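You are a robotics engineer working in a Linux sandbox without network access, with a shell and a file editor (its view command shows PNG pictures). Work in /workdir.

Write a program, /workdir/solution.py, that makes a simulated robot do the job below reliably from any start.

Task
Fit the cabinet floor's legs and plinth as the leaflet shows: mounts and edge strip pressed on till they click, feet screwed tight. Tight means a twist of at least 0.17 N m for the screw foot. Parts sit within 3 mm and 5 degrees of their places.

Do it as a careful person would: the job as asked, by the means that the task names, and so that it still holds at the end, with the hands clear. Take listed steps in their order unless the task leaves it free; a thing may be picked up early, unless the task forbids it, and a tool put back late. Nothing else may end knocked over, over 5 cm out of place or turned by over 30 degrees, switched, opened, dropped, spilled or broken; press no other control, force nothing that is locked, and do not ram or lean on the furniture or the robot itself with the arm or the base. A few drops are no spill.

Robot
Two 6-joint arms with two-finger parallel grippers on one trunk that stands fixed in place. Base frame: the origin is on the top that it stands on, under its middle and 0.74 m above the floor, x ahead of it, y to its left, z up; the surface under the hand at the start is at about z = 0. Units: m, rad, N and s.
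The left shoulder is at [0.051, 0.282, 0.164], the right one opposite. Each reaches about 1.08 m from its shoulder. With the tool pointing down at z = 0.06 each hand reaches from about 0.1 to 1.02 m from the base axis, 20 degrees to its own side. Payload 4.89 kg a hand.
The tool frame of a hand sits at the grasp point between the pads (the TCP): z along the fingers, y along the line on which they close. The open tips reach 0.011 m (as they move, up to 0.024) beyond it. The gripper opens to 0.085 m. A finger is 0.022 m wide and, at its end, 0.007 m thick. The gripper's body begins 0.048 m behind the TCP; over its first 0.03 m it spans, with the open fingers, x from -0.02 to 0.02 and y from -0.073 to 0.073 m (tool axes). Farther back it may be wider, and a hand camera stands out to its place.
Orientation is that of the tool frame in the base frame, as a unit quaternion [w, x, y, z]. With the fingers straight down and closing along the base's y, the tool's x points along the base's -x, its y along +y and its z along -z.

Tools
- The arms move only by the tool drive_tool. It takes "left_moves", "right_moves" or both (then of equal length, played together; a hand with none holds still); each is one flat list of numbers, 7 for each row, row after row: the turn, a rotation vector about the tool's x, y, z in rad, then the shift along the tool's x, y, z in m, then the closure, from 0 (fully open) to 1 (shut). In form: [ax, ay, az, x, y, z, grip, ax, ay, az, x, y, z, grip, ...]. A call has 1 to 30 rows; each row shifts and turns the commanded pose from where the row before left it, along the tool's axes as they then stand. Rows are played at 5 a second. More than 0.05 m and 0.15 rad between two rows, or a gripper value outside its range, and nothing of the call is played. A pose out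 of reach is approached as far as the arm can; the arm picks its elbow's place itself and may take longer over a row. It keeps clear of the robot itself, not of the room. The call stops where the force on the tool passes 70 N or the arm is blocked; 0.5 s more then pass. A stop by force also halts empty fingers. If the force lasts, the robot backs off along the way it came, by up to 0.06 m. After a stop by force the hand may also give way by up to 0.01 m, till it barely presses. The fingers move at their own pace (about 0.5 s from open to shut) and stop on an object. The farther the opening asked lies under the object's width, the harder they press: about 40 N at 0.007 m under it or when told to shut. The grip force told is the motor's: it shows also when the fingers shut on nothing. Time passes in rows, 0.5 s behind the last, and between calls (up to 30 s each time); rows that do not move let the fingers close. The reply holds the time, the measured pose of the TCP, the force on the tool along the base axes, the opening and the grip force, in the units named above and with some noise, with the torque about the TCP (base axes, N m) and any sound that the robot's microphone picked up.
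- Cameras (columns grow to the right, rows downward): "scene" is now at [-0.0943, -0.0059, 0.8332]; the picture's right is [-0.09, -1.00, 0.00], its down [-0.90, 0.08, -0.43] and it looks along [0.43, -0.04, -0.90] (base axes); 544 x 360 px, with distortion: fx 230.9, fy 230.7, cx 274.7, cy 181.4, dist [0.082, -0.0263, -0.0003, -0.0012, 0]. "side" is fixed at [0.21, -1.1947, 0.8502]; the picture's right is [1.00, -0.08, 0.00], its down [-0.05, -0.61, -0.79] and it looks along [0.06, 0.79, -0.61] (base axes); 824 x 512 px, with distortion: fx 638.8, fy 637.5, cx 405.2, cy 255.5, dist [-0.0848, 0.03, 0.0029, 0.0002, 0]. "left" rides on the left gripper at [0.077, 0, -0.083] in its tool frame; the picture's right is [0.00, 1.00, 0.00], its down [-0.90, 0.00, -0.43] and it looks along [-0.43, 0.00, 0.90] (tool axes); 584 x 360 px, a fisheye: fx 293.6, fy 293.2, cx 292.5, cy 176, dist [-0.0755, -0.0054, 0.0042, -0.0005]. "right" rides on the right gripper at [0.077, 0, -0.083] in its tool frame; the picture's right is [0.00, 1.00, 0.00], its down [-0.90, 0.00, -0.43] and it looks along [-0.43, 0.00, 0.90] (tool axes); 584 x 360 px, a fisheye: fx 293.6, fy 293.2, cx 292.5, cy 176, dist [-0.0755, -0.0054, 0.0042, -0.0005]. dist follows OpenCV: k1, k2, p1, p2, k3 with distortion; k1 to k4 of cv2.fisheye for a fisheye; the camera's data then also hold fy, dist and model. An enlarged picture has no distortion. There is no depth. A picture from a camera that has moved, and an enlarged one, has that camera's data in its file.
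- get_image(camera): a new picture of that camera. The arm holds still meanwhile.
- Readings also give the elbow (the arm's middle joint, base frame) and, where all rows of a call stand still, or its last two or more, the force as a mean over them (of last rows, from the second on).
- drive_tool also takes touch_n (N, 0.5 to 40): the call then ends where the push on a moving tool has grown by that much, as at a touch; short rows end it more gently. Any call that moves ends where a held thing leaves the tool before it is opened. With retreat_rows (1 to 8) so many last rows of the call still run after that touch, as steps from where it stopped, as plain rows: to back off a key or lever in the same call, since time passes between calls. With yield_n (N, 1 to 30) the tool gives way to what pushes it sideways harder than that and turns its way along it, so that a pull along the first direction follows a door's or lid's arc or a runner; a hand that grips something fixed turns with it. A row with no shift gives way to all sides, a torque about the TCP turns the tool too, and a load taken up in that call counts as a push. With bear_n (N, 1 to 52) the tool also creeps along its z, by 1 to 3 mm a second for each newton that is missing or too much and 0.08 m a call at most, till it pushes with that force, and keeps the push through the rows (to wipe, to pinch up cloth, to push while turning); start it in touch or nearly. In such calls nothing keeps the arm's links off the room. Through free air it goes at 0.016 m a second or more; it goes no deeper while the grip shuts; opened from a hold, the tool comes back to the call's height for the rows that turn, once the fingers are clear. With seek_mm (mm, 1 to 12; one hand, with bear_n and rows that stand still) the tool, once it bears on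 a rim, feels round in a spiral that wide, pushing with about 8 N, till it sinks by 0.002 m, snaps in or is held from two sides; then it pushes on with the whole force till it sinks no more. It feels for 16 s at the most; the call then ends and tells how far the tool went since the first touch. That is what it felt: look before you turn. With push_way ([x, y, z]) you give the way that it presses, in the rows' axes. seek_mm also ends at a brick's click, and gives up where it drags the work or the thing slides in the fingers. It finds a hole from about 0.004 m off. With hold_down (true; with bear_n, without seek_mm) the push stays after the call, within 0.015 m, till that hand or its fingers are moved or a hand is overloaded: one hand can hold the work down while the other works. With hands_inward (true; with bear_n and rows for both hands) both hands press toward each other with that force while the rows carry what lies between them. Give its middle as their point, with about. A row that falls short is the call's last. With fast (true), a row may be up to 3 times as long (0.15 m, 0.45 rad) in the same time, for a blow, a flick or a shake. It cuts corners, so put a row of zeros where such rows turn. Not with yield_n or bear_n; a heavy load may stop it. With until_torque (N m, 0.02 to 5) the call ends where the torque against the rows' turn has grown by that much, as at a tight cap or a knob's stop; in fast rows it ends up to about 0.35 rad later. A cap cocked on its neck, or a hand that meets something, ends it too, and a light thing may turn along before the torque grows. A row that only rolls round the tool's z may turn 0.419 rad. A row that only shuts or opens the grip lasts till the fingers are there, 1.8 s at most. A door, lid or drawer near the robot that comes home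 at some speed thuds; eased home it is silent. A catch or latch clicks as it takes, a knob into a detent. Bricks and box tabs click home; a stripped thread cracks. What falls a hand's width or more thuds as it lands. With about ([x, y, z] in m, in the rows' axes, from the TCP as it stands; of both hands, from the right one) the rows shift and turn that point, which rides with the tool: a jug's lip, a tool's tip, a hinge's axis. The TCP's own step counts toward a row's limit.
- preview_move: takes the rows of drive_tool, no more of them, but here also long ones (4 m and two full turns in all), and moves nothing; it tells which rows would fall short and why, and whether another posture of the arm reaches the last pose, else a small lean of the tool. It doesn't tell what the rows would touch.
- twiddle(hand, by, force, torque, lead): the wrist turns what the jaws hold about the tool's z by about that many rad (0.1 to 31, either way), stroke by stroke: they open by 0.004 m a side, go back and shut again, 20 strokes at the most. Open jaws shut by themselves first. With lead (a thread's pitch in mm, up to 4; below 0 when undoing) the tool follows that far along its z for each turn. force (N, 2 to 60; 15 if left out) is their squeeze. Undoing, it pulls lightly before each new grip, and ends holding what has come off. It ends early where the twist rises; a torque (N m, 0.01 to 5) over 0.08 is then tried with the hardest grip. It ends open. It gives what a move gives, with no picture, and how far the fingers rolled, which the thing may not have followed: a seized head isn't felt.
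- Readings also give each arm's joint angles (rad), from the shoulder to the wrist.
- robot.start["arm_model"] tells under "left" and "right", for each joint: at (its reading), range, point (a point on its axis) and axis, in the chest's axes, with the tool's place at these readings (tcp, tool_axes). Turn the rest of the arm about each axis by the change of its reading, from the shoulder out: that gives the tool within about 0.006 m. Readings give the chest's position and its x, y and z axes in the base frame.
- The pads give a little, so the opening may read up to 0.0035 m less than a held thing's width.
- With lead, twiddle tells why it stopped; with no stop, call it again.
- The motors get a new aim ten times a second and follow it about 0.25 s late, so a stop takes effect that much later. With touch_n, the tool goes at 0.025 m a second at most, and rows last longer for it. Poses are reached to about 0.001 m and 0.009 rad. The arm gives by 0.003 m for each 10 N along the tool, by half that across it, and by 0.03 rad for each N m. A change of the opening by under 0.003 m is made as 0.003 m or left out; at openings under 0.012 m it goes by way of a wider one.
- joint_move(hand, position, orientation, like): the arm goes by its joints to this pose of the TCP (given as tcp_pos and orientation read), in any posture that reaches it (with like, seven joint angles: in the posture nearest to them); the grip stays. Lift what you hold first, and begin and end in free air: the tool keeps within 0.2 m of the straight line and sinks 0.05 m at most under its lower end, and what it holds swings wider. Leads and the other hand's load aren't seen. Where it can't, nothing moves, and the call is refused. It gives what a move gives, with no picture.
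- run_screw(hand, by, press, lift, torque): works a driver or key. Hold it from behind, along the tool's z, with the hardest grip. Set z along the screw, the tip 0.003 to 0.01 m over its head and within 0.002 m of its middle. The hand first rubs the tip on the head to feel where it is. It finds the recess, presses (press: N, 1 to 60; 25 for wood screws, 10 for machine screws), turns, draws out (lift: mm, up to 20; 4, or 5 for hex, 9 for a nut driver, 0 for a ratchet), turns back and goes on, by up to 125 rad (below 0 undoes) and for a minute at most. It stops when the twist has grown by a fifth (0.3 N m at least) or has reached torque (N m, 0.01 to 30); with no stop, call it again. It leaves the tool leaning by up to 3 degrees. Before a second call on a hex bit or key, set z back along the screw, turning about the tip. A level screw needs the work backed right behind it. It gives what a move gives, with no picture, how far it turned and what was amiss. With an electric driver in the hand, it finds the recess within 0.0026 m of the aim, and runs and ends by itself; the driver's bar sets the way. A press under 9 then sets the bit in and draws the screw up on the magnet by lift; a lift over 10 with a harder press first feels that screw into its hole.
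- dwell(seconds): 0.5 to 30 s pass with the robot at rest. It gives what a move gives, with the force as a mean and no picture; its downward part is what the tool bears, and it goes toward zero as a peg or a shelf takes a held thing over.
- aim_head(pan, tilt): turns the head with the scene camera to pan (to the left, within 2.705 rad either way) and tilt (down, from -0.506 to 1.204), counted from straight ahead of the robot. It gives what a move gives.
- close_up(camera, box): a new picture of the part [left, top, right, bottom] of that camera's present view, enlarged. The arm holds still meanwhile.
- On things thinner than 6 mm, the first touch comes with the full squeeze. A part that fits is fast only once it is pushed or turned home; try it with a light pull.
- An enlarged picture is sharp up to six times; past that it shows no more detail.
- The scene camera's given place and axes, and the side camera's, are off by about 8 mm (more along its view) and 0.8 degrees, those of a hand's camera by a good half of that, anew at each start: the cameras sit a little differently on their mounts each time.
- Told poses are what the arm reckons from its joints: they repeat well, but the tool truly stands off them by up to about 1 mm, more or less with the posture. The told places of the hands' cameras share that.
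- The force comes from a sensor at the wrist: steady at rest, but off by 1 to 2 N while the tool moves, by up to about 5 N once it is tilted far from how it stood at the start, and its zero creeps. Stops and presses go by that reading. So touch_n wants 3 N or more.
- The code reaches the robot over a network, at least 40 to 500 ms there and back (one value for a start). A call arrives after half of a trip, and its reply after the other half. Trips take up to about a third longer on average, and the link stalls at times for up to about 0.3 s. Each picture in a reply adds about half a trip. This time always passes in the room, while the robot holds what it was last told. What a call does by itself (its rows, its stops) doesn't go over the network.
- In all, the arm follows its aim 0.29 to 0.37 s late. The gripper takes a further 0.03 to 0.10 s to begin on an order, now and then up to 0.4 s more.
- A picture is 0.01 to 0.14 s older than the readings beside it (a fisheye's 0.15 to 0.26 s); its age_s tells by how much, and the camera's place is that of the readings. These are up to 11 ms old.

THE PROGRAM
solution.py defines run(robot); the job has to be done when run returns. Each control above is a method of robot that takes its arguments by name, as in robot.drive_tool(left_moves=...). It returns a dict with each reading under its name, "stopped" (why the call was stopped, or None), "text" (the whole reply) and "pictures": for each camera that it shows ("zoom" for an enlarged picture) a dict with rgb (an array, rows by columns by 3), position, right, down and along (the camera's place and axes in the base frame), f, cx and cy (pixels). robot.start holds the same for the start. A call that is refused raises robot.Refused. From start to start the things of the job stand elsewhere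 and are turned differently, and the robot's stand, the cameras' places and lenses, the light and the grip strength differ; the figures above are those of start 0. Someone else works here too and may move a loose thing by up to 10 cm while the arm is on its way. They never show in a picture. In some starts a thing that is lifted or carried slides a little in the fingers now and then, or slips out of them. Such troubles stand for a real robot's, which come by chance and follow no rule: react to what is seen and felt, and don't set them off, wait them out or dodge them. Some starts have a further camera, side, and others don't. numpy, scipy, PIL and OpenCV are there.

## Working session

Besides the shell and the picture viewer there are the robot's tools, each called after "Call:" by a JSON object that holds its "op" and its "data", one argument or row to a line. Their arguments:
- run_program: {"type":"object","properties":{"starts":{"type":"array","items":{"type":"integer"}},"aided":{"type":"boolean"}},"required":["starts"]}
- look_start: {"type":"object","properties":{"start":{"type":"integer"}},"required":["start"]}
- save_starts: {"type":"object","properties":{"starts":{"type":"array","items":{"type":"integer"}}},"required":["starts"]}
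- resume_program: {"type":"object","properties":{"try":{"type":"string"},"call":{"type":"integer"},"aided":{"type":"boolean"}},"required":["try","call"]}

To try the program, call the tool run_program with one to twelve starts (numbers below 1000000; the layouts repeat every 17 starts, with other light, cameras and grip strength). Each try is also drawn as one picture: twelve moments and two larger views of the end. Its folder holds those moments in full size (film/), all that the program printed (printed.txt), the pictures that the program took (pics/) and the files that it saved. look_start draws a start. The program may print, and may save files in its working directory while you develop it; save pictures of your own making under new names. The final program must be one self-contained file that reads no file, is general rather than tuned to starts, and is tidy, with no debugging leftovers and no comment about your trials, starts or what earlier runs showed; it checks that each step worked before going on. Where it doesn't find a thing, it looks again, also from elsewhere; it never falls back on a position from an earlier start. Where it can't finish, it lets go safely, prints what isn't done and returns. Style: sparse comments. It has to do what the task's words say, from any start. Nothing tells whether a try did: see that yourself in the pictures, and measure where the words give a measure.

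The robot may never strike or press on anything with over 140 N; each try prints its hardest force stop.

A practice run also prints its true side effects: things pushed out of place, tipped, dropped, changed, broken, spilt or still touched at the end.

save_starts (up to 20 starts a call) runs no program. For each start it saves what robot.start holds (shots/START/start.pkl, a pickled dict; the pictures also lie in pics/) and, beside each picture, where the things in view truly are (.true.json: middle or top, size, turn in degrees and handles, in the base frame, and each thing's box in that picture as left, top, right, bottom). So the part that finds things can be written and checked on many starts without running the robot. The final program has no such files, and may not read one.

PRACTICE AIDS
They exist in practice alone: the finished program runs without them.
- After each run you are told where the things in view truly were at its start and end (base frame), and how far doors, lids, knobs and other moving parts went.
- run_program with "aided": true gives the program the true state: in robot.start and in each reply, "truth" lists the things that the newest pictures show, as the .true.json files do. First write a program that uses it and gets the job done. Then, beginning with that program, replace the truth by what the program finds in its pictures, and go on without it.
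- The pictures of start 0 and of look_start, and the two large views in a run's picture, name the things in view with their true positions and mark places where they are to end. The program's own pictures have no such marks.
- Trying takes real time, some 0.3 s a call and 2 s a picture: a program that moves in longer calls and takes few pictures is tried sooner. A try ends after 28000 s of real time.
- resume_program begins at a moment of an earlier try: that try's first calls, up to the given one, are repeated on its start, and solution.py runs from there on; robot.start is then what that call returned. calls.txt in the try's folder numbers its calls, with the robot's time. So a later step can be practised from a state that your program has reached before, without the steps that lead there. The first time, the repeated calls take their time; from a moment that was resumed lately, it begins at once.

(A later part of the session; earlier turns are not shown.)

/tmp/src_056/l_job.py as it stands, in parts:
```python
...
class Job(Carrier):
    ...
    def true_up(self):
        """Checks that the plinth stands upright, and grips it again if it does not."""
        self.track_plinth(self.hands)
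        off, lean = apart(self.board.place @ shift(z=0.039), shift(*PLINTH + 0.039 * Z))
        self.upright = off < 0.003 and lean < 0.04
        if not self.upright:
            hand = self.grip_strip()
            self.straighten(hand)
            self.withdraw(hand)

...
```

```bash
cd /workdir && sed -i 's/self.upright = off < 0.003 and lean < 0.04$/self.upright = off < 0.003 and lean < 0.032/' src/l_job.py && grep -n "lean < 0.032" src/l_job.py && cat src/h_robot.py src/k_carry.py
```

```text
312:        self.upright = off < 0.003 and lean < 0.032


# ---------------------------------------------------------------- moving the hands

class Setback(Exception):
    """A step went wrong; the job can go on after a fresh look."""


class NoWay(Setback):
    pass


GIVE = np.array([0.00015, 0.00015, 0.0003])
POST = [capsule((0, 0, 0), (-0.1, 0, 0.85), 0.048), capsule((0, 0, 0), (0, 0, 0.06), 0.058)]
ROOM = POST + [box(3, 3, (-1, 0)), box((-1, -0.38), 3, (0, 2))]


class Hand(Arm):
    def __init__(self, side, robot, state):
        super().__init__(side, state)
        self.side, self.robot, self.state = side, robot, state
        self.eye, self.opening = Eye(), FULL_GAP
        self.load = self.hold = self.origin = self.other = self.aim = self.exit = None
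        self.tare, self.failures = np.zeros((2, 3)), []

    def reading(self, name):
        return np.array(self.state[f"{self.side}_{name}"], float)

    @property
    def T(self):
        return pose(Rotation.from_quat(np.roll(self.reading("orientation"), -1)).as_matrix(), self.reading("tcp_pos"))

    @property
    def q(self):
        return np.delete(self.reading("joint angles"), 2)

    @property
    def gap(self):
        return float(self.reading("finger_gap"))

    def balls(self):
        if self.load:
            return np.vstack([hand_balls(self.gap), self.load.kind.balls(self.hold)])
        return hand_balls(self.opening)

    def effort(self, q):
        return np.abs((q - self.q) * (1, 1, 0.8, 0.6, 0.6, 0.5)).sum(-1)

    def occupied(self, q):
        """The solids of the arm and of what it holds."""
        return self.body(q) + ([s.at(self.tool(q) @ self.hold) for s in self.load.kind.solids] if self.load else [])

    def base(self):
        return [capsule(self.shoulder * (1, 1, 0.1), self.shoulder + 0.012 * Z, 0.076)]

    def listen(self, reply):
        """Counts the sounds of push fits: a part snaps or clicks as it takes and pops as it comes loose."""
        words = re.findall(r"[a-z]+", str(reply.get("heard") or ""))
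        self.state["snaps"] += words.count("snap") + words.count("click")
        self.state["pops"] += words.count("pop")
        return reply

    def rows(self, steps, **options):
        """Plays turns and shifts in the tool's axes; returns why they were cut short, if they were."""
        grip = float(np.clip(1 - self.opening / FULL_GAP, 0, 1))
        for first in range(0, len(steps), 30):
            moves = [float(v) for step in steps[first:first + 30] for v in (*step, grip)]
            reply = self.listen(self.robot.drive_tool(**{self.side + "_moves": moves}, **options))
            self.state.update(reply)
            if self.load:
                self.load.T = self.T @ self.hold
            if reply["stopped"]:
                return reply["stopped"]
        return None

    def play(self, poses, rest=0, **options):
        steps = [inv(a) @ b for a, b in zip([self.T] + poses, poses)]
        return self.rows([(*rotvec(s[:3, :3]), *s[:3, 3]) for s in steps] + [np.zeros(6)] * rest, **options)

    def follow(self, poses, rest=2):
        stopped = self.play(poses, rest)
        if stopped:
            raise Setback(f"the {self.side} arm was held up ({stopped})")

    def sweep(self, poses):
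        """Follows a way through free air, and goes back a little if the arm runs into something after all."""
        way = [self.T] + poses
        try:
            self.follow(poses)
        except Setback:
            if not (self.load and self.dropped()):
                reached = np.argmin([sum(apart(self.T, T)) for T in way])
                self.play(line(self.T, way[max(reached - 2, 0)]))
            raise

    def move(self, T, step=0.03, rest=2):
        self.follow(line(self.T, T, step, 0.12), rest)

    def feel(self, T, force=5, step=0.004):
        """Goes straight toward a pose and tells whether something was touched on the way."""
        return bool(self.play(line(self.T, T, step, 0.05), touch_n=force))

    def roll(self, angle, step=0.41, rest=0, **options):
        n = math.ceil(abs(angle) / step)
        return self.rows([(0, 0, angle / max(n, 1), 0, 0, 0)] * n + [np.zeros(6)] * rest, **options)

    def grip(self, opening, rows=1):
        self.opening = min(opening, FULL_GAP)
        self.rows([np.zeros(6)] * rows)

    def leave(self):
        """Backs out of a tight place."""
        way_out, self.exit = self.exit, None
        self.follow(line(self.T, way_out, 0.02, 0.12))

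    def dropped(self):
        return self.gap < self.opening + 0.002

    def push(self):
        """The force on the tool, in its own axes."""
        return self.T[:3, :3].T @ (self.reading("force") - self.tare[0])

    def press(self, force, way, rows=5, **options):
        return self.rows([np.zeros(6)] * rows, bear_n=force, push_way=(self.T[:3, :3].T @ way).tolist(), **options)

    def zero(self):
        self.tare = np.array([self.reading("force"), self.reading("torque")])

    def twist(self):
        """The torque against a roll of the tool."""
        return (self.tare[1] - self.reading("torque")) @ self.T[:3, 2]

    def relax(self):
        """Takes back the arm's spring, so that the hand stays where it is but no longer pushes."""
        for _ in range(3):
            if np.linalg.norm(self.push()) < 3:
                break
            self.rows([(0, 0, 0, *self.push() * GIVE / 2)] * 2 + [np.zeros(6)] * 2)

    def shape(self, own):
        """Capsules that cover the arm in a picture, its own camera's or the other's."""
        T, links = self.links(self.q)
        balls = [b for b in hand_balls(self.gap) if b[0] < 0.04 or not own] if own or self.load else ROUGH_HAND
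        return ([capsule(a[0], b[0], 0.85 * r) for a, b, r in links[:6 if own else None]]
                + [capsule(self.shoulder * (1, 1, 0.05), self.shoulder, 0.07)]
                + [Solid(self.T @ shift(*b[:3]), (0, 0, 0), grow=b[3]) for b in balls])

    def picture(self):
        picture = self.listen(self.robot.get_image(camera=self.side))["pictures"][self.side]
        return View(picture, self.T @ CAMERA, self.eye, POST + self.shape(True) + self.other.shape(False))


def look_turns():
    around = np.arange(8) * math.pi / 4
    ways = [-Z] + [math.sin(lean) * heading(a) - math.cos(lean) * Z for lean in (0.42, 0.8) for a in around]
    return np.array([frame(way, np.cross(way, X + 0.1 * Y)) @ rot(Z * a) for way in ways for a in around])


LOOK_TURNS = look_turns()


class Rig:
    """Both arms among the things on the bench."""

    def __init__(self, robot):
        self.state = dict(robot.start, snaps=0, pops=0)
        self.hands = [Hand(side, robot, self.state) for side in ("left", "right")]
        self.hands[0].other, self.hands[1].other = self.hands[::-1]
        self.things, self.fixtures, self.views, self.homes = [], [], [], {}

    def solids(self, hand, but=()):
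        things = [t for t in self.things if t not in but and t is not hand.load]
        return ROOM + self.fixtures + hand.other.base() + [s for t in things for s in t.solids()]

    def blockers(self, but=()):
        return [s for t in self.things if t not in but for s in t.solids()]

    def drive(self, hand, q):
        if np.abs(q - hand.q).max() < 0.01:
            return True
        path = hand.route(hand.q, q, self.solids(hand) + hand.other.occupied(hand.other.q), hand.balls())
        if path:
            hand.sweep(hand.trace(path))
        return bool(path)

    def park(self, hand, taken=()):
        """Folds an arm up, clear of the solids that are given."""
        parks = np.array([(turn, lift, bend, lift + bend, math.pi / 2, np.clip(hand.q[5], -1.6, 1.6))
                          for lift, bend in ((-0.7, 1.75), (-0.3, 1.5)) for turn in np.arange(-1.8, 1.7, 0.3)])
        solids = self.solids(hand)
        room = hand.clearance(parks, solids + list(taken) + hand.other.occupied(hand.other.q), hand.balls())
        parks = parks[(room > 0.025) & (parks[:, 0] >= hand.low[0])]
        effort = np.abs(parks[:, 0] - hand.q[0]) + 0.7 * np.abs(parks[:, 0] + 0.5) + parks[:, 1]
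        sweeps = hand.q + (parks[:, None] - hand.q) * np.linspace(0.2, 1, 9)[:, None]
        sweeps[..., 1:] = parks[:, None, 1:]
        blocked = hand.clearance(sweeps.reshape(-1, 6), solids, hand.balls()).reshape(-1, 9).min(1) < 0
        return any(self.drive(hand, parks[k]) for k in np.argsort(effort + 10 * blocked)[:4])

    def make_room(self, hand, postures, may_stay=True):
        """Gets the other arm clear of these postures."""
        other, taken = hand.other, [s for q in postures for s in hand.occupied(q)]
        if other.load:
            return hand.clearance(postures, other.occupied(other.q), hand.balls()).min() > 0.02
        return may_stay and other.clearance(other.q, taken, other.balls())[0] > 0.025 or self.park(other, taken)

    def travel(self, hand, q, later=()):
        needed = [q, *later]
        for second_try in False, True:
            if second_try and not self.park(hand):
                break
            between = [hand.q + (q - hand.q) * t for t in (0.3, 0.5, 0.7)]
            if self.make_room(hand, needed + between) or self.make_room(hand, needed):
                if self.drive(hand, q) or self.make_room(hand, needed, False) and self.drive(hand, q):
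                    return
        raise NoWay(f"the {hand.side} arm found no free way")

    def vantages(self, hand, point, distance, solids, turns=LOOK_TURNS, lowest=0.55):
        """Free postures whose camera faces a point, with the camera's direction from the point."""
        T = np.tile(np.eye(4), (len(turns), 1, 1))
        back = -turns @ CAMERA[:3, 2]
        T[:, :3, :3], T[:, :3, 3] = turns, point + distance * back - turns @ CAMERA[:3, 3]
        q = hand.solve(T)
        free = (hand.clearance(q, solids, hand.balls()) > 0.018) & (back[:, 2] > lowest)
        return q[free], back[free]

    def look(self, point, distance, hands=None, unlike=(), but=(), turns=LOOK_TURNS):
        """A picture of a point from the handiest free place, if possible not from where other views were taken."""
        options = []
        for hand in hands or self.hands:
            solids = self.solids(hand) + (hand.other.occupied(hand.other.q) if hand.other.load else [])
            for far in distance, distance + 0.08:
                for q, back in zip(*self.vantages(hand, point, far, solids, turns)):
                    near = min([angle_between(back, v.T[:3, 3] - point) for v in unlike], default=1)
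                    cost = hand.effort(q) + 8 * (far - distance) + 8 * max(0.6 - near, 0) + 3 * (1 - back[2])
                    options.append((cost, hand, q))
        tries = 0
        for _, hand, q in sorted(options, key=lambda o: o[0]):
            around = point + ring(0.02, 0.015, 4)
            camera = (hand.tool(q) @ CAMERA)[:3, 3]
            screens = self.solids(hand, but) + hand.body(q, False)[:6]
            screens += hand.other.body(hand.other.q) if hand.other.load else []
            if hidden(around, camera, screens).sum() > 1:
                continue
            try:
                self.travel(hand, q)
                return self.note(hand.picture())
            except NoWay:
                tries += 1
                if tries > 2:
                    break
        return None

    def go(self, hand, T, later=()):
        postures = hand.solve([T, *later])
        if np.isnan(postures).any():
            raise NoWay(f"a pose is out of the {hand.side} arm's reach")
        self.travel(hand, postures[0], postures[1:])

    def note(self, view):
        self.views.append(view)
        return view


# ---------------------------------------------------------------- picking up and setting down

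SQUEEZE = 0.008
SMALL_HOLD = np.array([0.01, 0.025, 0.025, 0.0015, 0.0015, 0.0005])
LONG_HOLD = np.array([0.01, 0.03, 0.04, 0.001, 0.002, 0.0005])
WIDER = np.array([1, 3, 3, 2, 2, 1])


class Carrier(Planner):
    def __init__(self, robot):
        super().__init__(robot)
        self.lost = []

    def lose(self, thing, where):
        self.things.remove(thing)
        self.lost.append((thing.kind, where * (1, 1, 0)))
        self.views = []

    def inspect(self, thing, view):
        """Checks a resting thing against a new picture and corrects its pose."""
        known = [t for t in self.things if t is not thing]
        seen = alone = refine(thing, [view], self.top, known)
        if thing.views:
            seen = refine(thing, [view] + thing.views[:4], self.top, known)
        if seen is alone or seen.score < SURE - 0.07 or seen.backing < max(0.5, alone.backing - 0.12):
            seen = alone
        slid = thing.kind in LONG and find_ends([Thing(thing.kind, seen.T)], [view], self.blockers([thing])) > 0.012
        if (seen is not alone or seen.score > SURE) and not slid:
            thing.T, thing.views = seen.T, seen.views
        elif not self.review(thing, [view]):
            raise Setback(f"a {thing.kind.name} is not where it was")

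    def review(self, thing, views):
        """Works out afresh how a thing lies, from close above and from the side; tells whether it is still there."""
        kind, known = thing.kind, [t for t in self.things if t is not thing]
        back, across = -LOOK_TURNS @ CAMERA[:3, 2], heading(yaw_of(thing.T) + math.pi / 2)
        if kind in LONG:
            looks = [(0.16, back[:, 2] > 0.9), (0.28, back @ across > 0.45), (0.28, back @ across < -0.45)]
        else:
            looks = [(0.17 + kind.radius, back[:, 2] > 0)] * 2
        for distance, chosen in looks[len(views):]:
            views += filter(None, [self.look(thing.centre(), distance, None, views, [thing], LOOK_TURNS[chosen])])
        seen = max(identify(kind, views, self.top, known, thing.T, True), refine(thing, views, self.top, known),
                   key=lambda t: t.score)
        seen, thing.doubted = prop_up(seen, views, self.top, known) if kind in LONG else seen, False
        if seen.score < SURE - 0.1:
            self.lose(thing, thing.centre())
        else:
            thing.T, thing.views = seen.T, seen.views
        return thing in self.things

    def fits(self, hand, T, but):
        return hand.clearance(hand.solve(T), self.solids(hand, but), hand_balls(hand.gap))[0] > -0.0005

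    def take(self, move):
        """Picks a thing up; False if it lies otherwise than the move was planned for."""
        hand, thing = move.hand, move.thing
        planned = thing.T @ move.grasp
        stand_off = planned @ shift(z=-STAND_OFF), [planned, moved(planned, Z * LIFT)]
        hand.opening, hand.aim = move.opening, planned
        self.go(hand, *stand_off)
        self.inspect(thing, hand.picture())
        T = thing.T @ move.grasp
        dist, angle = apart(planned, T)
        if dist > 0.012 or angle > 0.2 or not self.fits(hand, T, [thing]):
            hand.aim = None
            return False
        self.go(hand, *stand_off)
        self.views, thing.views = [], []
        self.close_on(hand, thing, T, move.width)
        hand.load, hand.origin, hand.aim, hand.exit = thing, thing.T, move.target @ move.grasp, moved(T, Z * LIFT)
        hand.leave()
        return True

    def close_on(self, hand, thing, T, width):
        """Moves in from a stand-off and grips."""
        hand.exit, opening = hand.T, hand.opening
        hand.move(T @ shift(z=-0.05))
        if hand.feel(T, 6) and apart(hand.T, T)[0] > 0.002:
            raise Setback(f"the fingers met something on the way to a {thing.kind.name}")
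        hand.zero()
        hand.grip(width - SQUEEZE)
        if abs(hand.gap - width) > 0.0027:
            hand.grip(opening)
            raise Setback(f"a {thing.kind.name} was not gripped well")
        hand.hold = inv(hand.T) @ thing.T

    def reach(self, thing, family, poses):
        """Brings a hand above the handiest of some tool poses at a thing; returns the hand and that pose."""
        costs = [self.holds(hand, thing, family, poses, family.cost, LIFT, 0).max(0) for hand in self.hands]
        if not np.isfinite(costs).any():
            raise NoWay(f"there is no room to push on the {thing.kind.name}")
        n, k = np.unravel_index(np.argmin(costs), np.shape(costs))
        hand, T = self.hands[n], poses[0] @ family.T[k]
        hand.opening = family.width
        self.go(hand, moved(T, LIFT * Z), [P @ family.T[k] for P in poses])
        hand.exit = hand.T
        hand.move(moved(T, 0.025 * Z))
        hand.zero()
        return hand, T

    def watch(self, hand, unlike=()):
        """The hands that see a held thing, once the other one has gone to see it from the side: if possible not
        from where other views were taken, nor from beyond a strip's end, whose face would be taken for its edge."""
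        other, thing = hand.other, hand.load
        postures = hand.solve([hand.T, hand.exit, hand.T @ shift(z=-STAND_OFF), moved(hand.T, Z * -0.04)])
        solids = self.solids(other) + [s for q in postures if not np.isnan(q[0]) for s in hand.occupied(q)]
        screens = self.solids(other, [thing]) + hand.shape(False)
        pts = apply(thing.T, np.vstack(thing.kind.corners))
        pts, options = pts[::1 + len(pts) // 20], []
        for extra in 0, 0.08, 0.16:
            q, back = self.vantages(other, thing.centre(), 0.21 + 0.7 * thing.kind.radius + extra, solids, lowest=0.3)
            cameras = other.links(q)[0] @ CAMERA
            places = cameras[:, :3, 3]
            unseen = hidden(np.tile(pts, (len(q), 1)), np.repeat(places, len(pts), 0), screens)
            ahead = (pts - places[:, None]) @ cameras[:, :3, :3]
            cost = 6 * (unseen.reshape(-1, len(pts)) | (ahead[..., 1] > 0.15 * ahead[..., 2])).mean(1)
            cost += sum(np.linalg.norm(places - view.T[:3, 3], axis=1) < 0.08 for view in unlike)
            cost += 2 * (thing.kind is STRIP) * (np.abs(apply(inv(thing.T), places)[:, 0]) > 0.15)
            options += zip(cost - 3 * np.abs(back @ hand.T[:3, 1]) + 0.1 * other.effort(q) + 8 * extra, q)
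        return [hand] + [other] * any(self.drive(other, q) for _, q in sorted(options, key=lambda o: o[0])[:3])

    def check_hold(self, hand, views):
        """Measures how the thing sits between the fingers; a big turn or slide is believed only if it shows clearly."""
        thing, T = hand.load, hand.T
        if hand.dropped():
            raise Setback(f"a {thing.kind.name} slipped out")
        spread, turn = (LONG_HOLD, 0.05) if thing.kind.radius > 0.1 else (SMALL_HOLD, 0.2)
        axes, down = frame(T[:3, 1], thing.T[:3, 2] + 0.01 * T[:3, 2]), T[:3, :3].T @ -Z * (1, 0, 1)
        slips = [(angle, drop, 0.1 + 0.15 * bool(angle) + 14 * abs(drop))
                 for angle in (0, turn, -turn) for drop in (0, 0.006, -0.006, 0.012)]
        blockers, best = self.blockers([thing]), (0.25, thing.T)
        for angle, drop, doubt in [(0, 0, 0)] + slips:
            trial = Thing(thing.kind, T @ pose(rot(Y * angle), drop * down) @ hand.hold)
            score = support(fit([trial], views, blockers, spread * (WIDER if doubt else 1), 0.005, axes))
            best = max(best, (score - doubt, trial.T), key=lambda b: b[0])
            if doubt and best[0] > 0.6:
                break
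        thing.T = best[1]
        if thing.kind in LONG and len(views) > 1 and best[0] > 0.45:
            find_ends([thing], views, blockers)
        if thing.kind is STRIP and abs(thing.T[2, 2]) > 0.9:
            thing.T = open_side(thing.T, views[:1])
        hand.hold = inv(T) @ thing.T
        return best[0]

    def hand_over(self, move):
        giver, taker, thing = move.hand, move.sequel.hand, move.thing
        self.go(giver, move.target @ move.grasp)
        giver.exit = giver.T
        for _ in range(2):
            self.check_hold(giver, [hand.picture() for hand in self.watch(giver)])
        taker.opening = move.sequel.opening
        self.go(taker, thing.T @ move.sequel.grasp @ shift(z=-STAND_OFF))
        self.check_hold(giver, [giver.picture(), taker.picture()])
        self.close_on(taker, thing, thing.T @ move.sequel.grasp, move.sequel.width)
        taker.load, taker.origin, taker.exit = thing, self.homes.get(thing.kind, giver.origin), None
        self.let_go(giver)

    def let_go(self, hand):
        hand.grip(hand.opening + SQUEEZE + 0.01, 2)
        hand.load, hand.aim, hand.exit = None, None, hand.T @ shift(z=-STAND_OFF)
        hand.leave()

    def set_down(self, hand, target):
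        thing, T = hand.load, target @ inv(hand.hold)
        self.go(hand, moved(T, Z * LIFT), [T])
        self.check_hold(hand, [hand.picture()])
        T = target @ inv(hand.hold)
        if not self.fits(hand, T, []):
            T = moved(hand.T, Z * -LIFT)
        hand.exit = hand.T
        hand.move(moved(T, Z * 0.03))
        hand.zero()
        hand.feel(moved(T, Z * -0.006), 4, 0.003)
        hand.relax()
        self.let_go(hand)
        thing.T = moved(target, (thing.centre() - apply(target, thing.kind.middle)) * (1, 1, 0))
        self.inspect(thing, self.note(hand.picture()))

    def recover(self):
        """Brings the hands back into free air, empty."""
        for hand in self.hands:
            if hand.aim is not None:
                hand.failures, hand.aim = hand.failures + [hand.aim], None
                for thing in self.things:
                    thing.doubted |= gaps(thing.solids(), hand.T[None, :3, 3] * (1, 1, 0), most=0.2)[0] < 0.13
            if hand.load and hand.dropped():
                self.lose(hand.load, hand.T[:3, 3])
                hand.load = None
            if not hand.load and hand.gap > hand.opening + 0.0015:
                hand.grip(hand.gap + 0.008, 2)
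            if hand.exit is not None:
                hand.relax()
                hand.leave()
        for hand in self.hands:
            if hand.load:
                self.set_down(hand, self.refuge(hand))

    def refuge(self, hand):
        """A pose on the bench in which the hand can leave what it holds; failing that, the one it came from."""
        kind = hand.load.kind
        poses = self.free_poses(hand.load, kind.rests[:5]) + [hand.origin]
        T = np.array(poses) @ inv(hand.hold)
        cost = awkwardness(T) + self.tightness(hand, T, LIFT, self.solids(hand), hand.gap + 0.008)
        cost[-1] = -1 if kind is BOARD else min(cost[-1], 99)
        return poses[cost.argmin()]
```

```bash
cd /workdir && cat src/i_survey.py src/j_plan.py
```

```text
# ---------------------------------------------------------------- getting to know the bench

LOOSE = np.array([0.02, 0.02, 0.06, 0.006, 0.006, 0.0015])
SURE = 0.72


class Bench(Rig):
    def of(self, kind):
        return [t for t in self.things if t.kind is kind]

    def overview(self, hand, x, y, height=0.48):
        along = unit(-Z + 0.8 * (0.38 - x) * X * (x < 0.38))
        q = hand.solve(pose(frame(along, np.cross(along, -Y)), (x, hand.sign * y, height)) @ inv(CAMERA))[0]
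        if hand.clearance(q, self.solids(hand), hand.balls())[0] > 0.02:
            try:
                self.travel(hand, q)
                self.note(hand.picture())
            except NoWay:
                pass

    def missing(self, kind):
        return kind.count - len(self.of(kind))

    def gather(self, kind, least=SURE, fallen=False):
        """Adds the things of a kind that the recent views show; returns the doubtful ones."""
        count = self.missing(kind)
        found = find(kind, self.views, self.top, self.things, count, fallen) if count else []
        for thing in found:
            thing.doubted = fallen and kind in LONG
        self.things += [t for t in found[:count] if t.score > least]
        return [t for t in found if t.score <= least]

    def blind_spot(self, near, tried):
        """The place on the bench that the recent views show worst, by preference near a given one."""
        grid = level_grid((0.36, 0, 0.02), 0.04, (10, 20)).reshape(-1, 3)
        solids = self.blockers() + self.fixtures + POST + [s for hand in self.hands for s in hand.base()]
        grid = grid[(self.top.distance(grid) < -0.02) & (gaps(solids, grid) > -0.003)]
        seen = np.zeros(len(grid))
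        for view in self.views:
            far = np.linalg.norm(grid - view.T[:3, 3], axis=1)
            clear = view.shows("open", view.project(grid)) * ~hidden(grid + 0.01 * Z, view.T[:3, 3], solids)
            seen += clear * above((view.T[2, 3] - 0.02) / far, 0.6, 0.1) * np.minimum(0.4 / far, 1) ** 2
        want = np.maximum(1.2 - seen, 0.02) * np.exp(-np.linalg.norm(grid - near, axis=1) / 0.25)
        close = np.exp(-np.linalg.norm(grid[:, None] - np.vstack([grid, *tried]), axis=2) ** 2 / 0.08 ** 2)
        return grid[(close[:, :len(grid)] @ want / (1 + 5 * close[:, len(grid):].sum(1))).argmax()]

    def search(self, kind, near=(0.3, 0, 0), looks=12):
        """Looks about until all things of a kind are known."""
        tried = []
        for _ in range(looks):
            doubtful = self.gather(kind, SURE, True)
            if not self.missing(kind):
                return True
            places = [t.centre() for t in doubtful if t.score > 0.45
                      and sum(np.linalg.norm(t.centre() - p) < 0.04 for p in tried) < 2]
            tried.append(places[0] if places else self.blind_spot(near, tried))
            close = [v for v in self.views if np.linalg.norm(v.T[:3, 3] - tried[-1]) < 0.35]
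            self.look(tried[-1], (0.2 if places else 0.3) + kind.radius, unlike=close)
        self.gather(kind, SURE - 0.1, True)
        return not self.missing(kind)

    def stake_out(self, low_things_known):
        """Keeps the arms off the stands and off whatever is not known yet; a shoulder that swings outward could
        meet the standing board."""
        self.fixtures = [s.at(t.T) for kind, solids in ((BOARD, STAND), (LEAFLET, PROP))
                         for t in self.of(kind) for s in solids]
        if not low_things_known:
            self.fixtures += [box(2, 2, (0, 0.07))] + [box((0.42, 1), 0.6, (0, 0.28))] * self.missing(LEAFLET)
        for hand in self.hands:
            hand.low[0] = hand.widest if self.of(BOARD) else min(hand.q[0] - 0.05, -0.3)

    def find_big_things(self):
        for least, *places in ((0.8, (0.43, 0.33), (0.25, 0.1)), (0.8, (0.55, 0.12), (0.36, 0.22, 0.6)),
                               (0.62, (0.3, -0.05), (0.55, 0.4))):
            for hand in sorted(self.hands, key=lambda h: -h.sign * h.T[1, 3]):
                for place in places:
                    self.overview(hand, *place)
            self.top = find_bench(self.views)
            for kind, score in (PANEL, 0.62), (BOARD, min(0.62, least - 0.07)), (LEAFLET, least):
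                self.gather(kind, score)
            if len(self.things) == 3:
                break
        if not self.of(PANEL):
            raise Setback("the panel was not found")
        self.panel = self.of(PANEL)[0]
        self.face_front()

    def survey(self):
        self.things, self.views = [], []
        self.stake_out(False)
        for hand in self.hands:
            hand.move(moved(hand.T, Z * max(0.38 - hand.T[2, 3], 0.02)), 0.045, 0)
        self.find_big_things()
        self.stake_out(False)
        for hand in sorted(self.hands, key=lambda h: h.sign * h.T[1, 3]):
            self.circle_panel(hand)
            self.overview(hand, 0.6, 0.45, 0.45)
            self.overview(hand, 0.28, 0.64, 0.45)
        self.calibrate()
        for kind in BOARD, LEAFLET:
            self.gather(kind, 0.55)
        self.things += find_blocks(self.views, self.top, self.things)
        for kind, least in (MOUNT, SURE), (STRIP, SURE), (CLIP, SURE), (FOOT, SURE), (CARTON, 0.5):
            self.gather(kind, least)
        for kind in BOARD, STRIP, MOUNT, CLIP, FOOT:
            self.stake_out(True)
            self.search(kind, looks=4)
        self.homes = {t.kind: t.T for t in self.things}

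    def face_front(self):
        """Turns the panel's frame so that the printed arrow points along its -y."""
        arrow = level_grid((0, -0.032, 0), 0.004, (3, 4)).reshape(-1, 3)
        blue = [sum((v.shows("blue", uv) * v.shows("open", uv)).sum()
                    for v in self.views for uv in [v.project(apply(self.panel.T, arrow * side))]) for side in (1, -1)]
        if blue[1] > blue[0]:
            self.panel.T = self.panel.T @ spin(math.pi)

    def circle_panel(self, hand):
        """Pictures of the panel with the wrist rolled and leaning, which show how the camera sits."""
        centre = self.panel.T[:3, 3]
        places = [centre + (x, y * hand.sign, z) for z in (0.19, 0.24, 0.3)
                  for x, y in ((0, 0), (0.05, 0), (0.05, -0.06))]
        postures = np.repeat(hand.solve([pose(frame(-Z, Y), p) for p in places])[:, None], 15, 1)
        postures[..., 5] = np.linspace(-2.1, 2.1, 15)
        free = hand.clearance(postures.reshape(-1, 6), self.solids(hand), hand.balls()).reshape(-1, 15).min(1) > 0.015
        if free.any():
            postures = postures[free][0][::1 if hand.q[5] < 0 else -1]
            self.travel(hand, postures[0], postures[3::3])
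            self.note(hand.picture())
            for _ in range(2):
                hand.roll((postures[0] - postures[7])[5] * hand.sign, rest=2)
                self.note(hand.picture())
        leaning = LOOK_TURNS[LOOK_TURNS[:, 2, 2] > -0.8]
        for _ in range(1 if free.any() else 3):
            self.look(centre + 0.06 * Z, 0.22, [hand], self.views[-2:], turns=leaning)

    def calibrate(self):
        eyes = [hand.eye for hand in self.hands]
        for reach in 0.014, 0.004:
            fit([self.panel], self.views, self.blockers([self.panel]), LOOSE, reach, eyes=eyes)
            for view in self.views:
                view.mask()
        self.top = find_bench(self.views)
        for board in self.of(BOARD):
            fit([board], facing_views(board, self.views), self.blockers([board]), LOOSE)


# ---------------------------------------------------------------- choosing grasps

class Grasps:
    """Tool poses in a thing's frame, all of one width, that keep the hand off the rest of the thing."""

    def __init__(self, kind, width, specs, axes=np.eye(3), seats=True):
        poses, costs = [], []
        for point, across, lean, depth, cost in specs:
            closing = heading(math.radians(across))
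            closing, approach = axes @ closing, axes @ rot(closing * math.radians(lean)) @ -Z
            for flip in 1, -1:
                poses.append(pose(frame(approach, flip * closing), point - approach * (tip_reach(width) - depth)))
                costs.append(cost)
        T, keep = np.array(poses), True
        for back, spare in (0, 0.003), (0.012, 0.006), (0.024, 0.006), (0.04, 0.006):
            balls = hand_balls(width + spare)
            pts = (balls[:, :3] - back * Z) @ T[:, :3, :3].transpose(0, 2, 1) + T[:, None, :3, 3]
            keep &= gaps(kind.solids, pts, balls[:, 3], 0.002).min(1) > 0
        self.width, self.T, self.cost, self.seats = width, T[keep], np.array(costs)[keep], seats


def corner_drop(lean, depth=0.009):
    """How far a leaning fingertip's corner lies beyond the point that is gripped."""
    return depth * abs(math.cos(math.radians(lean))) + 0.011 * abs(math.sin(math.radians(lean)))


def grasp_table():
    """Grasps by kind; those that cannot seat a part only serve to get it out of a tight place."""
    around, skew = range(0, 360, 10), lambda a: abs(math.sin(math.radians(a)))
    along = [(x, lean) for x in np.arange(-0.12, 0.13, 0.03) for lean in (0, 20, -20, 35, -35, 50, -50)]
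    aside = [(x, 12 * abs(x)) for x in (-0.12, -0.09, -0.062, 0.062, 0.09, 0.12)]
    on_tube = (0.022, 0.009, 0), (0.034, 0.009, 0.1), (0.043, 0.009, 0.3), (0.02, 0.005, 0.4), (0.034, 0.005, 0.5)
    return {
        MOUNT: [Grasps(MOUNT, 0.034, [((0, 0, 0.0055 + corner_drop(lean)), a, lean, 0.009, 0.3 * skew(a))
                                      for a in around for lean in (0, 15, 28, 38, 46, 54, 62)]),
                Grasps(MOUNT, 0.034, [((0, 0, z), a, lean, depth, cost + 0.5 * skew(a)) for a in around
                                      for lean in range(65, 150, 10) for z, depth, cost in on_tube], seats=False),
                Grasps(MOUNT, 0.058, [((0, y, z), a, lean, 0.005, 1) for a in (0, 180) for lean in range(35, 160, 10)
                                      for y in (-0.008, 0, 0.008) for z in (-0.002, 0.006)], seats=False),
                Grasps(MOUNT, 0.061, [((x, 0, 0.0195), 90, lean, 0.007, 1.5) for x in (-0.0145, 0.0145)
                                      for lean in range(0, 360, 10)], tipped(90), False),
                Grasps(MOUNT, 0.01, [((x, 0, -0.0065), a, lean, depth, 2 - 100 * depth) for x in (-0.016, 0.016)
                                     for a in around for lean in (150, 160, 170, 180) for depth in (0.0015, 0.003)],
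                       seats=False)],
        CLIP: [Grasps(CLIP, 0.044, [((0, 0, min(0.004 + corner_drop(lean), 0.016)), a, lean, 0.009, 0.2 * skew(a))
                                    for a in around for lean in (0, 15, 30, 40, 50)]),
               Grasps(CLIP, 0.044, [((0, 0, 0.011), a, lean, 0.005, 0.5 + skew(a)) for a in around
                                    for lean in range(60, 181, 10)], seats=False),
               Grasps(CLIP, 0.022, [((0, 0, 0.011), 90, lean, -0.008, 0.6) for lean in range(60, 301, 10)],
                      tipped(90), False),
               Grasps(CLIP, 0.0715, [((0, -0.0138, 0.016), a, lean, 0.007, 0.8) for a in (90, 270)
                                     for lean in range(0, 181, 15)], seats=False),
               Grasps(CLIP, 0.024, [((0, y, 0.018), a, lean, 0.007, 1) for a in (0, 180) for y in (-0.038, -0.052)
                                    for lean in range(0, 181, 15)], seats=False)],
        FOOT: [Grasps(FOOT, 0.0516, [((0, 0, 0.05), a, lean, 0.013, 0.6 * (lean > 0)) for a in around
                                     for lean in (0, 15, 28, 36, 43, 50, 57, 64)]),
               Grasps(FOOT, 0.034, [((0, 0, 0.039 - corner_drop(lean)), a, lean, 0.009, 0.5) for a in around
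                                    for lean in (*range(60, 130, 9), 131, 134, 137, 160, 180)], seats=False),
               Grasps(FOOT, 0.012, [(0.022 * heading(math.radians(a - 90)) + 0.05 * Z, 90, a, 0.003, 2)
                                    for a in around], tipped(90), False)],
        BOARD: [Grasps(BOARD, 0.012, [((x, 0, 0.064), 90, lean, 0.012, 12 * abs(x)) for x, lean in along]),
                Grasps(BOARD, 0.078, [((x, 0, 0.039), 90, lean, 0.003, cost) for x, cost in aside
                                      for lean in (0, 180)], tipped(90), False)],
        STRIP: [Grasps(STRIP, 0.0188, [((x, 0, 0.0035 + corner_drop(lean, 0.006)), 90, lean, 0.006, 12 * abs(x))
                                      for x, lean in along]),
                Grasps(STRIP, 0.0188, [((x, 0, 0.0075), 90, 180, 0.004, cost) for x, cost in aside], seats=False),
                Grasps(STRIP, 0.015, [((x, 0, 0.0075), 90, lean, 0.0055, cost) for x, cost in aside
                                      for lean in (0, 180)], tipped(90), False)],
    }


class Move:
    """One carry: a hand takes a thing in a grasp and brings it to a target pose, where a sequel may take over."""

    def __init__(self, cost, hand, thing, grasp, width, opening, target):
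        self.cost, self.hand, self.thing, self.grasp = cost, hand, thing, grasp
        self.width, self.opening, self.target = width, min(opening, FULL_GAP), target
        self.final, self.sequel = True, None


def awkwardness(T):
    """Grows as the tool leans and as its camera sinks to the bench."""
    lean = np.arccos(np.clip(-T[..., 2, 2], -1, 1))
    barred = np.where(lean > np.where(T[..., 2, 3] > 0.19, 1.65, 1.15), np.inf, 0)
    return lean ** 2 + 1.2 * np.maximum(0.45 - T[..., 2, :3] @ unit(CAMERA[:3, 3]), 0) + barred


STAND_OFF, LIFT = 0.07, 0.08


class Planner(Bench):
    def __init__(self, robot):
        super().__init__(robot)
        self.grasps, self.dice = grasp_table(), np.random.default_rng(0)

    def tightness(self, hand, T, rise, solids, opening):
        """A cost for each tool pose, from the room along the ways in and up; infinite where there is none."""
        balls, first = hand_balls(opening), hand.solve(T)
        least = np.where(np.isnan(first[:, 0]), -1, 0.012)
        for back, up in (0, 0), (0.02, 0), (0, 0.025), (0.045, 0), (0, rise / 2), (STAND_OFF, 0), (0, rise):
            live = np.flatnonzero(least > 0.0015)
            P = T[live].copy()
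            P[:, :3, 3] += up * Z - back * P[:, :3, 2]
            q = hand.solve(P)
            free = hand.clearance(q, solids, balls, 0.012)
            least[live] = np.minimum(least[live], np.where(np.abs(q - first[live]).max(1) < 1, free, -1))
        return np.where(least > 0.0015, 0.003 / np.maximum(least, 0.0015), np.inf)

    def holds(self, hand, thing, family, poses, costs, rise, spare=0.008):
        """Adds to each grasp's cost that of holding the thing so at each pose; only the cheapest are checked."""
        T = np.array(poses)[:, None] @ family.T
        cost = costs + awkwardness(T)
        for failure in hand.failures:
            alike = (T[..., :3, :3] * failure[:3, :3]).sum((-1, -2)) > 2.8
            cost += 1.5 * (alike & (np.linalg.norm(T[..., :3, 3] - failure[:3, 3], axis=-1) < 0.02))
        live = np.isfinite(cost)
        q = hand.solve(T[live])
        unwinding = (3 - hand.sign * q[:, 5]) * (thing.kind is FOOT and rise > LIFT)
        effort = 0.03 * np.abs(q - hand.q).sum(1) + 0.1 * unwinding
        cost[live] += np.nan_to_num(effort, nan=np.inf)
        cost[cost.argsort(1).argsort(1) >= max(900 // len(T), 5)] = np.inf
        live = np.isfinite(cost)
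        cost[live] += self.tightness(hand, T[live], rise, self.solids(hand, [thing]), family.width + spare)
        return cost

    def families(self, thing, seating):
        families = [family for family in self.grasps[thing.kind] if family.seats or not seating]
        return [(hand, family) for hand in self.hands for family in families]

    def moves(self, thing, targets, rise, seating):
        """For each target pose, the best way to carry the thing there in one grasp, or None."""
        best, spares = [None] * len(targets), (0.014, 0.007)
        for hand, family in self.families(thing, seating):
            picks = np.vstack([self.holds(hand, thing, family, [thing.T], family.cost + 0.006 / spare, LIFT, spare)
                               for spare in spares])
            costs = self.holds(hand, thing, family, targets, picks.min(0), rise)
            for n, (k, cost) in enumerate(zip(costs.argmin(1), costs.min(1))):
                if cost < (best[n].cost if best[n] else np.inf):
                    opening = family.width + spares[picks[:, k].argmin()]
                    best[n] = Move(cost, hand, thing, family.T[k], family.width, opening, targets[n])
        return best

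    def free_poses(self, thing, rests):
        """Poses in which a thing would lie clear of all else on the bench, at the roomiest places."""
        grid, size = level_grid((0.42, 0, 0.012), 0.02, (12, 34)).reshape(-1, 3), thing.kind.radius
        solids = self.blockers([thing]) + self.fixtures + [s for hand in self.hands for s in hand.base()]
        room = np.minimum(gaps(solids, grid, most=0.12), -self.top.distance(grid) - 0.03)
        worth, poses = np.where(room > min(size, 0.05) + 0.015, room + 0.1 - 0.05 * np.abs(grid[:, 1]), -1), []
        while len(poses) < 72 * len(rests) and worth.max() > 0:
            spot = grid[worth.argmax()]
            worth[np.linalg.norm(grid - spot, axis=1) < 0.14] = -1
            for T in (moved(spin(k * math.pi / 6) @ rest, spot * (1, 1, 0)) for rest in rests for k in range(12)):
                pts = thing.kind.balls(T)[:, :3]
                if size < 0.05 or min(gaps(solids, pts).min(), -self.top.distance(pts).max() - 0.01) > 0.02:
                    poses.append(T)
        return poses

    def onward(self, thing, poses, targets, rise):
        """The cost of carrying a thing on to a target from each of some poses that differ in place and heading."""
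        best = np.full(len(poses), np.inf)
        for hand, family in self.families(thing, True):
            leaning = np.minimum(awkwardness(poses[0] @ family.T), 99)
            costs = self.holds(hand, thing, family, targets, family.cost + 0.4 + leaning, rise).min(0) - leaning
            best = np.minimum(best, self.holds(hand, thing, family, poses, costs, LIFT, 0.014).min(1))
        return best

    def detour(self, thing, targets, rise, coming=()):
        """A move that sets the thing down where it is easier to carry to a target, past things still to come.
        Among places with no way onward chance has a say, so that the same one is not tried again and again."""
        for rests in thing.kind.stable, [thing.kind.resting(thing.T[:3, :3])]:
            poses = self.free_poses(thing, rests)
            moves = [m for m in self.moves(thing, poses, LIFT, False) if m] if poses else []
            if moves:
                break
        else:
            return None
        poses, present = np.array([m.target for m in moves]), self.things
        onward = 20 - 5 * poses[:, 2, 2] + self.dice.random(len(poses)) * bool(targets)
        self.things = [*present, *coming]
        for rest in rests if targets else []:
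            alike = np.abs(poses[:, 2, :3] - rest[2, :3]).max(1) < 0.001
            if alike.any():
                onward[alike] = np.minimum(onward[alike], self.onward(thing, poses[alike], targets, rise))
        self.things = present
        for move, cost in zip(moves, onward):
            move.cost, move.final = move.cost + cost, False
        return min(moves, key=lambda m: m.cost)

    def relay(self, thing, targets, rise):
        """A move that lifts a long thing which has fallen over, for the other hand to take it by its top."""
        kind, seating, options = thing.kind, self.grasps[thing.kind][0], []
        places = [(x, y, z) for x in (0.3, 0.42) for y in (-0.25, 0, 0.25) for z in (0.22, 0.32)]
        poses = [moved(spin(k * math.pi / 2) @ kind.resting(tipped(roll)), place)
                 for place in places for k in range(4) for roll in (-90, -45, 45, 90)]
        exposure = np.array([2 * T[2, 3] - np.linalg.norm((T - self.panel.T)[:2, 3]) for T in poses])
        for hand, family in self.families(thing, False):
            picks = self.holds(hand, thing, family, [thing.T], family.cost, LIFT, 0.012)[0]
            if not family.seats and np.isfinite(picks).any():
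                ends = self.holds(hand.other, thing, seating, targets, seating.cost, rise)
                gives = self.holds(hand, thing, family, poses, picks, 0) + exposure[:, None]
                costs = gives[:, :, None] + self.holds(hand.other, thing, seating, poses, ends.min(0), 0)[:, None]
                costs[:, np.abs(family.T[:, None, 0, 3] - seating.T[:, 0, 3]) < 0.055] = np.inf
                options += [(costs[n, g, k], hand, family, poses[n], family.T[g], seating.T[k], ends[:, k].argmin())
                            for n, g, k in np.argwhere(np.isfinite(costs))]
        for cost, hand, family, T, give, take, end in sorted(options, key=lambda o: o[0])[:300]:
            own, other = (h.solve([T @ grasp @ shift(z=-back) for back in (0, STAND_OFF / 2, STAND_OFF)])
                          for h, grasp in ((hand, give), (hand.other, take)))
            room = hand.other.clearance(other, hand.body(own[0]) + hand.body(own[2]), hand_balls(0.04))
            if room.min() > 0.005 and room[2] > 0.025:
                move = Move(cost, hand, thing, give, family.width, family.width + 0.012, T)
                move.sequel = Move(0, hand.other, thing, take, seating.width, seating.width + 0.02, targets[end])
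                return move
        return None

    def plan(self, things, targets, rise):
        """The next move toward bringing one of the things to one of the targets."""
        if things[0].kind in LONG and things[0].T[2, 2] < 0.7:
            return self.relay(things[0], targets, rise)
        moves = [m for thing in things for m in self.moves(thing, targets, rise, True) if m]
        for thing in things:
            if min([m.cost for m in moves if m.final] + [m.cost - 3 for m in moves if not m.final], default=9) > 3.5:
                moves += filter(None, [self.detour(thing, targets, rise)])
        return min(moves, key=lambda m: m.cost, default=None)
```

```bash
cd /workdir && for s in 103 115 117; do echo "== $s"; grep -E -B5 -A3 "SETBACK (a clip was|the clip has|the fingers met|the left arm found)" runs/056_start$s/log.txt | cut -c1-240; done
```

```text
== 103
  545 #229 follow_panel True err (0.4,0.2,1.6) yaw 0.0 tilt 0.1/0 at (228.4,-170.8,22.6) -13.0 
  545 #229 fill ======== clip True loose 0 
  545 #229 next_move right clip (512.6,-503.8,12.8) cost 2.0 w44 lean 0,0 FINAL to (114.4,-198.0,27.3) 
  556 #232 inspect err (0.6,-0.2,-2.0) yaw 0.4 tilt 0.4/0 
  562 #234      r {'touch_n': 6} 13 p (526.5,-502.3,23.6) F [0.0, -0.3, 0.2] T [0.05, -0.01, 0.04] gap 0.0583 q5 2.562  
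  565 #236 take SETBACK a clip was not gripped well
  568 #239 look (513.6,-504.2,13.0) True 
  573 #241 look (513.6,-504.2,13.0) True 
  573 #241 review clip False err (-55.4,-7.2,-2.0) yaw -0.6 tilt 0.4/0 z [0. 0. 1.] 
--
  613 #259 follow_panel True err (0.5,0.3,1.5) yaw 0.1 tilt 0.2/0 at (228.4,-170.7,22.5) -12.9 
  616 #260      r {'touch_n': 6} 8 p (115.0,-198.3,123.2) F [-0.3, 0.4, -0.1] T [-0.04, -0.05, 0.05] gap 0.0439 q5 2.491  
  624 #261 watch from (64.4,216.2,-75.8) in tool 
  624 #263 follow_panel True err (-0.1,-0.1,1.2) yaw 0.1 tilt 0.2/0 at (227.9,-171.1,22.2) -12.9 
  624 #263 check_hold 0.85 err (-0.4,0.6,-0.1) yaw -0.4 tilt 0.3/0 hold (-0.0,0.9,25.3) 
  624 #263 seat SETBACK the clip has shifted too far in the fingers
  636 #267 check_hold 0.90 err (-0.5,0.2,-1.0) yaw 0.5 tilt 0.7/1 hold (-0.2,1.2,26.2) 
  641 #269      r {'touch_n': 4} 13 p (445.2,360.4,25.1) F [-0.5, 0.1, 1.0] T [-0.01, -0.09, 0.04] gap 0.0439 q5 0.946  stopped in row 13 (right hand): the force on the tool changed by as much as was asked; the commanded pose now 
  645 #272 inspect err (-1.0,0.7,-0.5) yaw -0.2 tilt 0.2/0 
--
 1276 #549 look (340.1,61.3,45.8) True 
 1280 #551 look (340.1,61.3,45.8) True 
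 1280 #551 review board True err (-1.0,1.9,-5.6) yaw -0.1 tilt 8.4/0 z [-0.   0.1  1. ] [3.4s]
 1280 #551 inspect err (-1.0,1.9,-5.6) yaw -0.1 tilt 8.4/0 [3.7s]
 1294 #555      l {'touch_n': 6} 13 p (338.7,71.5,107.0) F [0.7, -0.4, -1.2] T [0.01, 0.12, 0.01] gap 0.0257 q5 0.518  stopped in row 8 (left hand): the force on the tool changed by as much as was asked; the commanded pose now li
 1294 #555 take SETBACK the fingers met something on the way to a board
 1298 #558 look (339.0,61.9,41.4) True 
 1301 #560 look (339.0,61.9,41.4) True 
 1305 #562 look (339.0,61.9,41.4) True 
== 115
 1032 #488 track_plinth 0.95 err (-0.4,-0.7,0.9) yaw -0.3 tilt 6.0/6 off (-0.3,1.0,-0.3) lean 5.8 
 1032 #488 fill ======== board True loose 0 [3.3s]
 1032 #488 next_move left strip (338.8,-260.4,8.2) cost 1.6 w18 lean 0,6 FINAL to (260.6,83.1,94.7) 
 1038 #491 inspect err (0.3,0.2,-0.4) yaw -0.2 tilt 0.5/0 
 1044 #493      l {'touch_n': 6} 13 p (340.7,-260.6,38.8) F [-0.3, 0.1, 1.0] T [-0.05, -0.02, -0.01] gap 0.0324 q5 0.991  stopped in row 13 (left hand): the force on the tool changed by as much as was asked; the commanded pose now l
 1044 #493 take SETBACK the fingers met something on the way to a strip
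 1047 #496 look (340.3,-259.8,7.6) True 
 1050 #498 look (340.3,-259.8,7.6) True 
 1053 #500 look (340.3,-259.8,7.6) True 
== 117
  908 #398      l {'bear_n': 10} 4 p (227.3,89.0,110.8) F [-2.3, 2.8, 11.5] T [0.0, 0.03, 0.27] gap 0.0508 q5 1.958  
  908 #398 stroke True turned 18.5 
  912 #401 follow_panel True err (0.1,0.4,0.5) yaw 0.1 tilt 0.4/0 at (332.1,141.4,21.5) 0.1 
  912 #401 fill ======== foot True loose 0 [2.4s]
  912 #401 next_move left foot (187.0,542.6,27.3) cost 2.6 w51 lean 36,36 FINAL to (226.8,193.1,55.1) 
  922 #403 take SETBACK the left arm found no free way
  922 #403 next_move left foot (187.0,542.6,27.3) cost 2.6 w51 lean 36,36 FINAL to (226.8,193.1,55.1) 
  929 #405 inspect err (-0.1,0.2,-1.9) yaw 0.0 tilt 0.3/0 
  934 #407      l {'touch_n': 6} 13 p (191.6,541.0,53.7) F [-1.3, 1.4, -1.5] T [-0.12, -0.02, 0.14] gap 0.0656 q5 -0.963  
```

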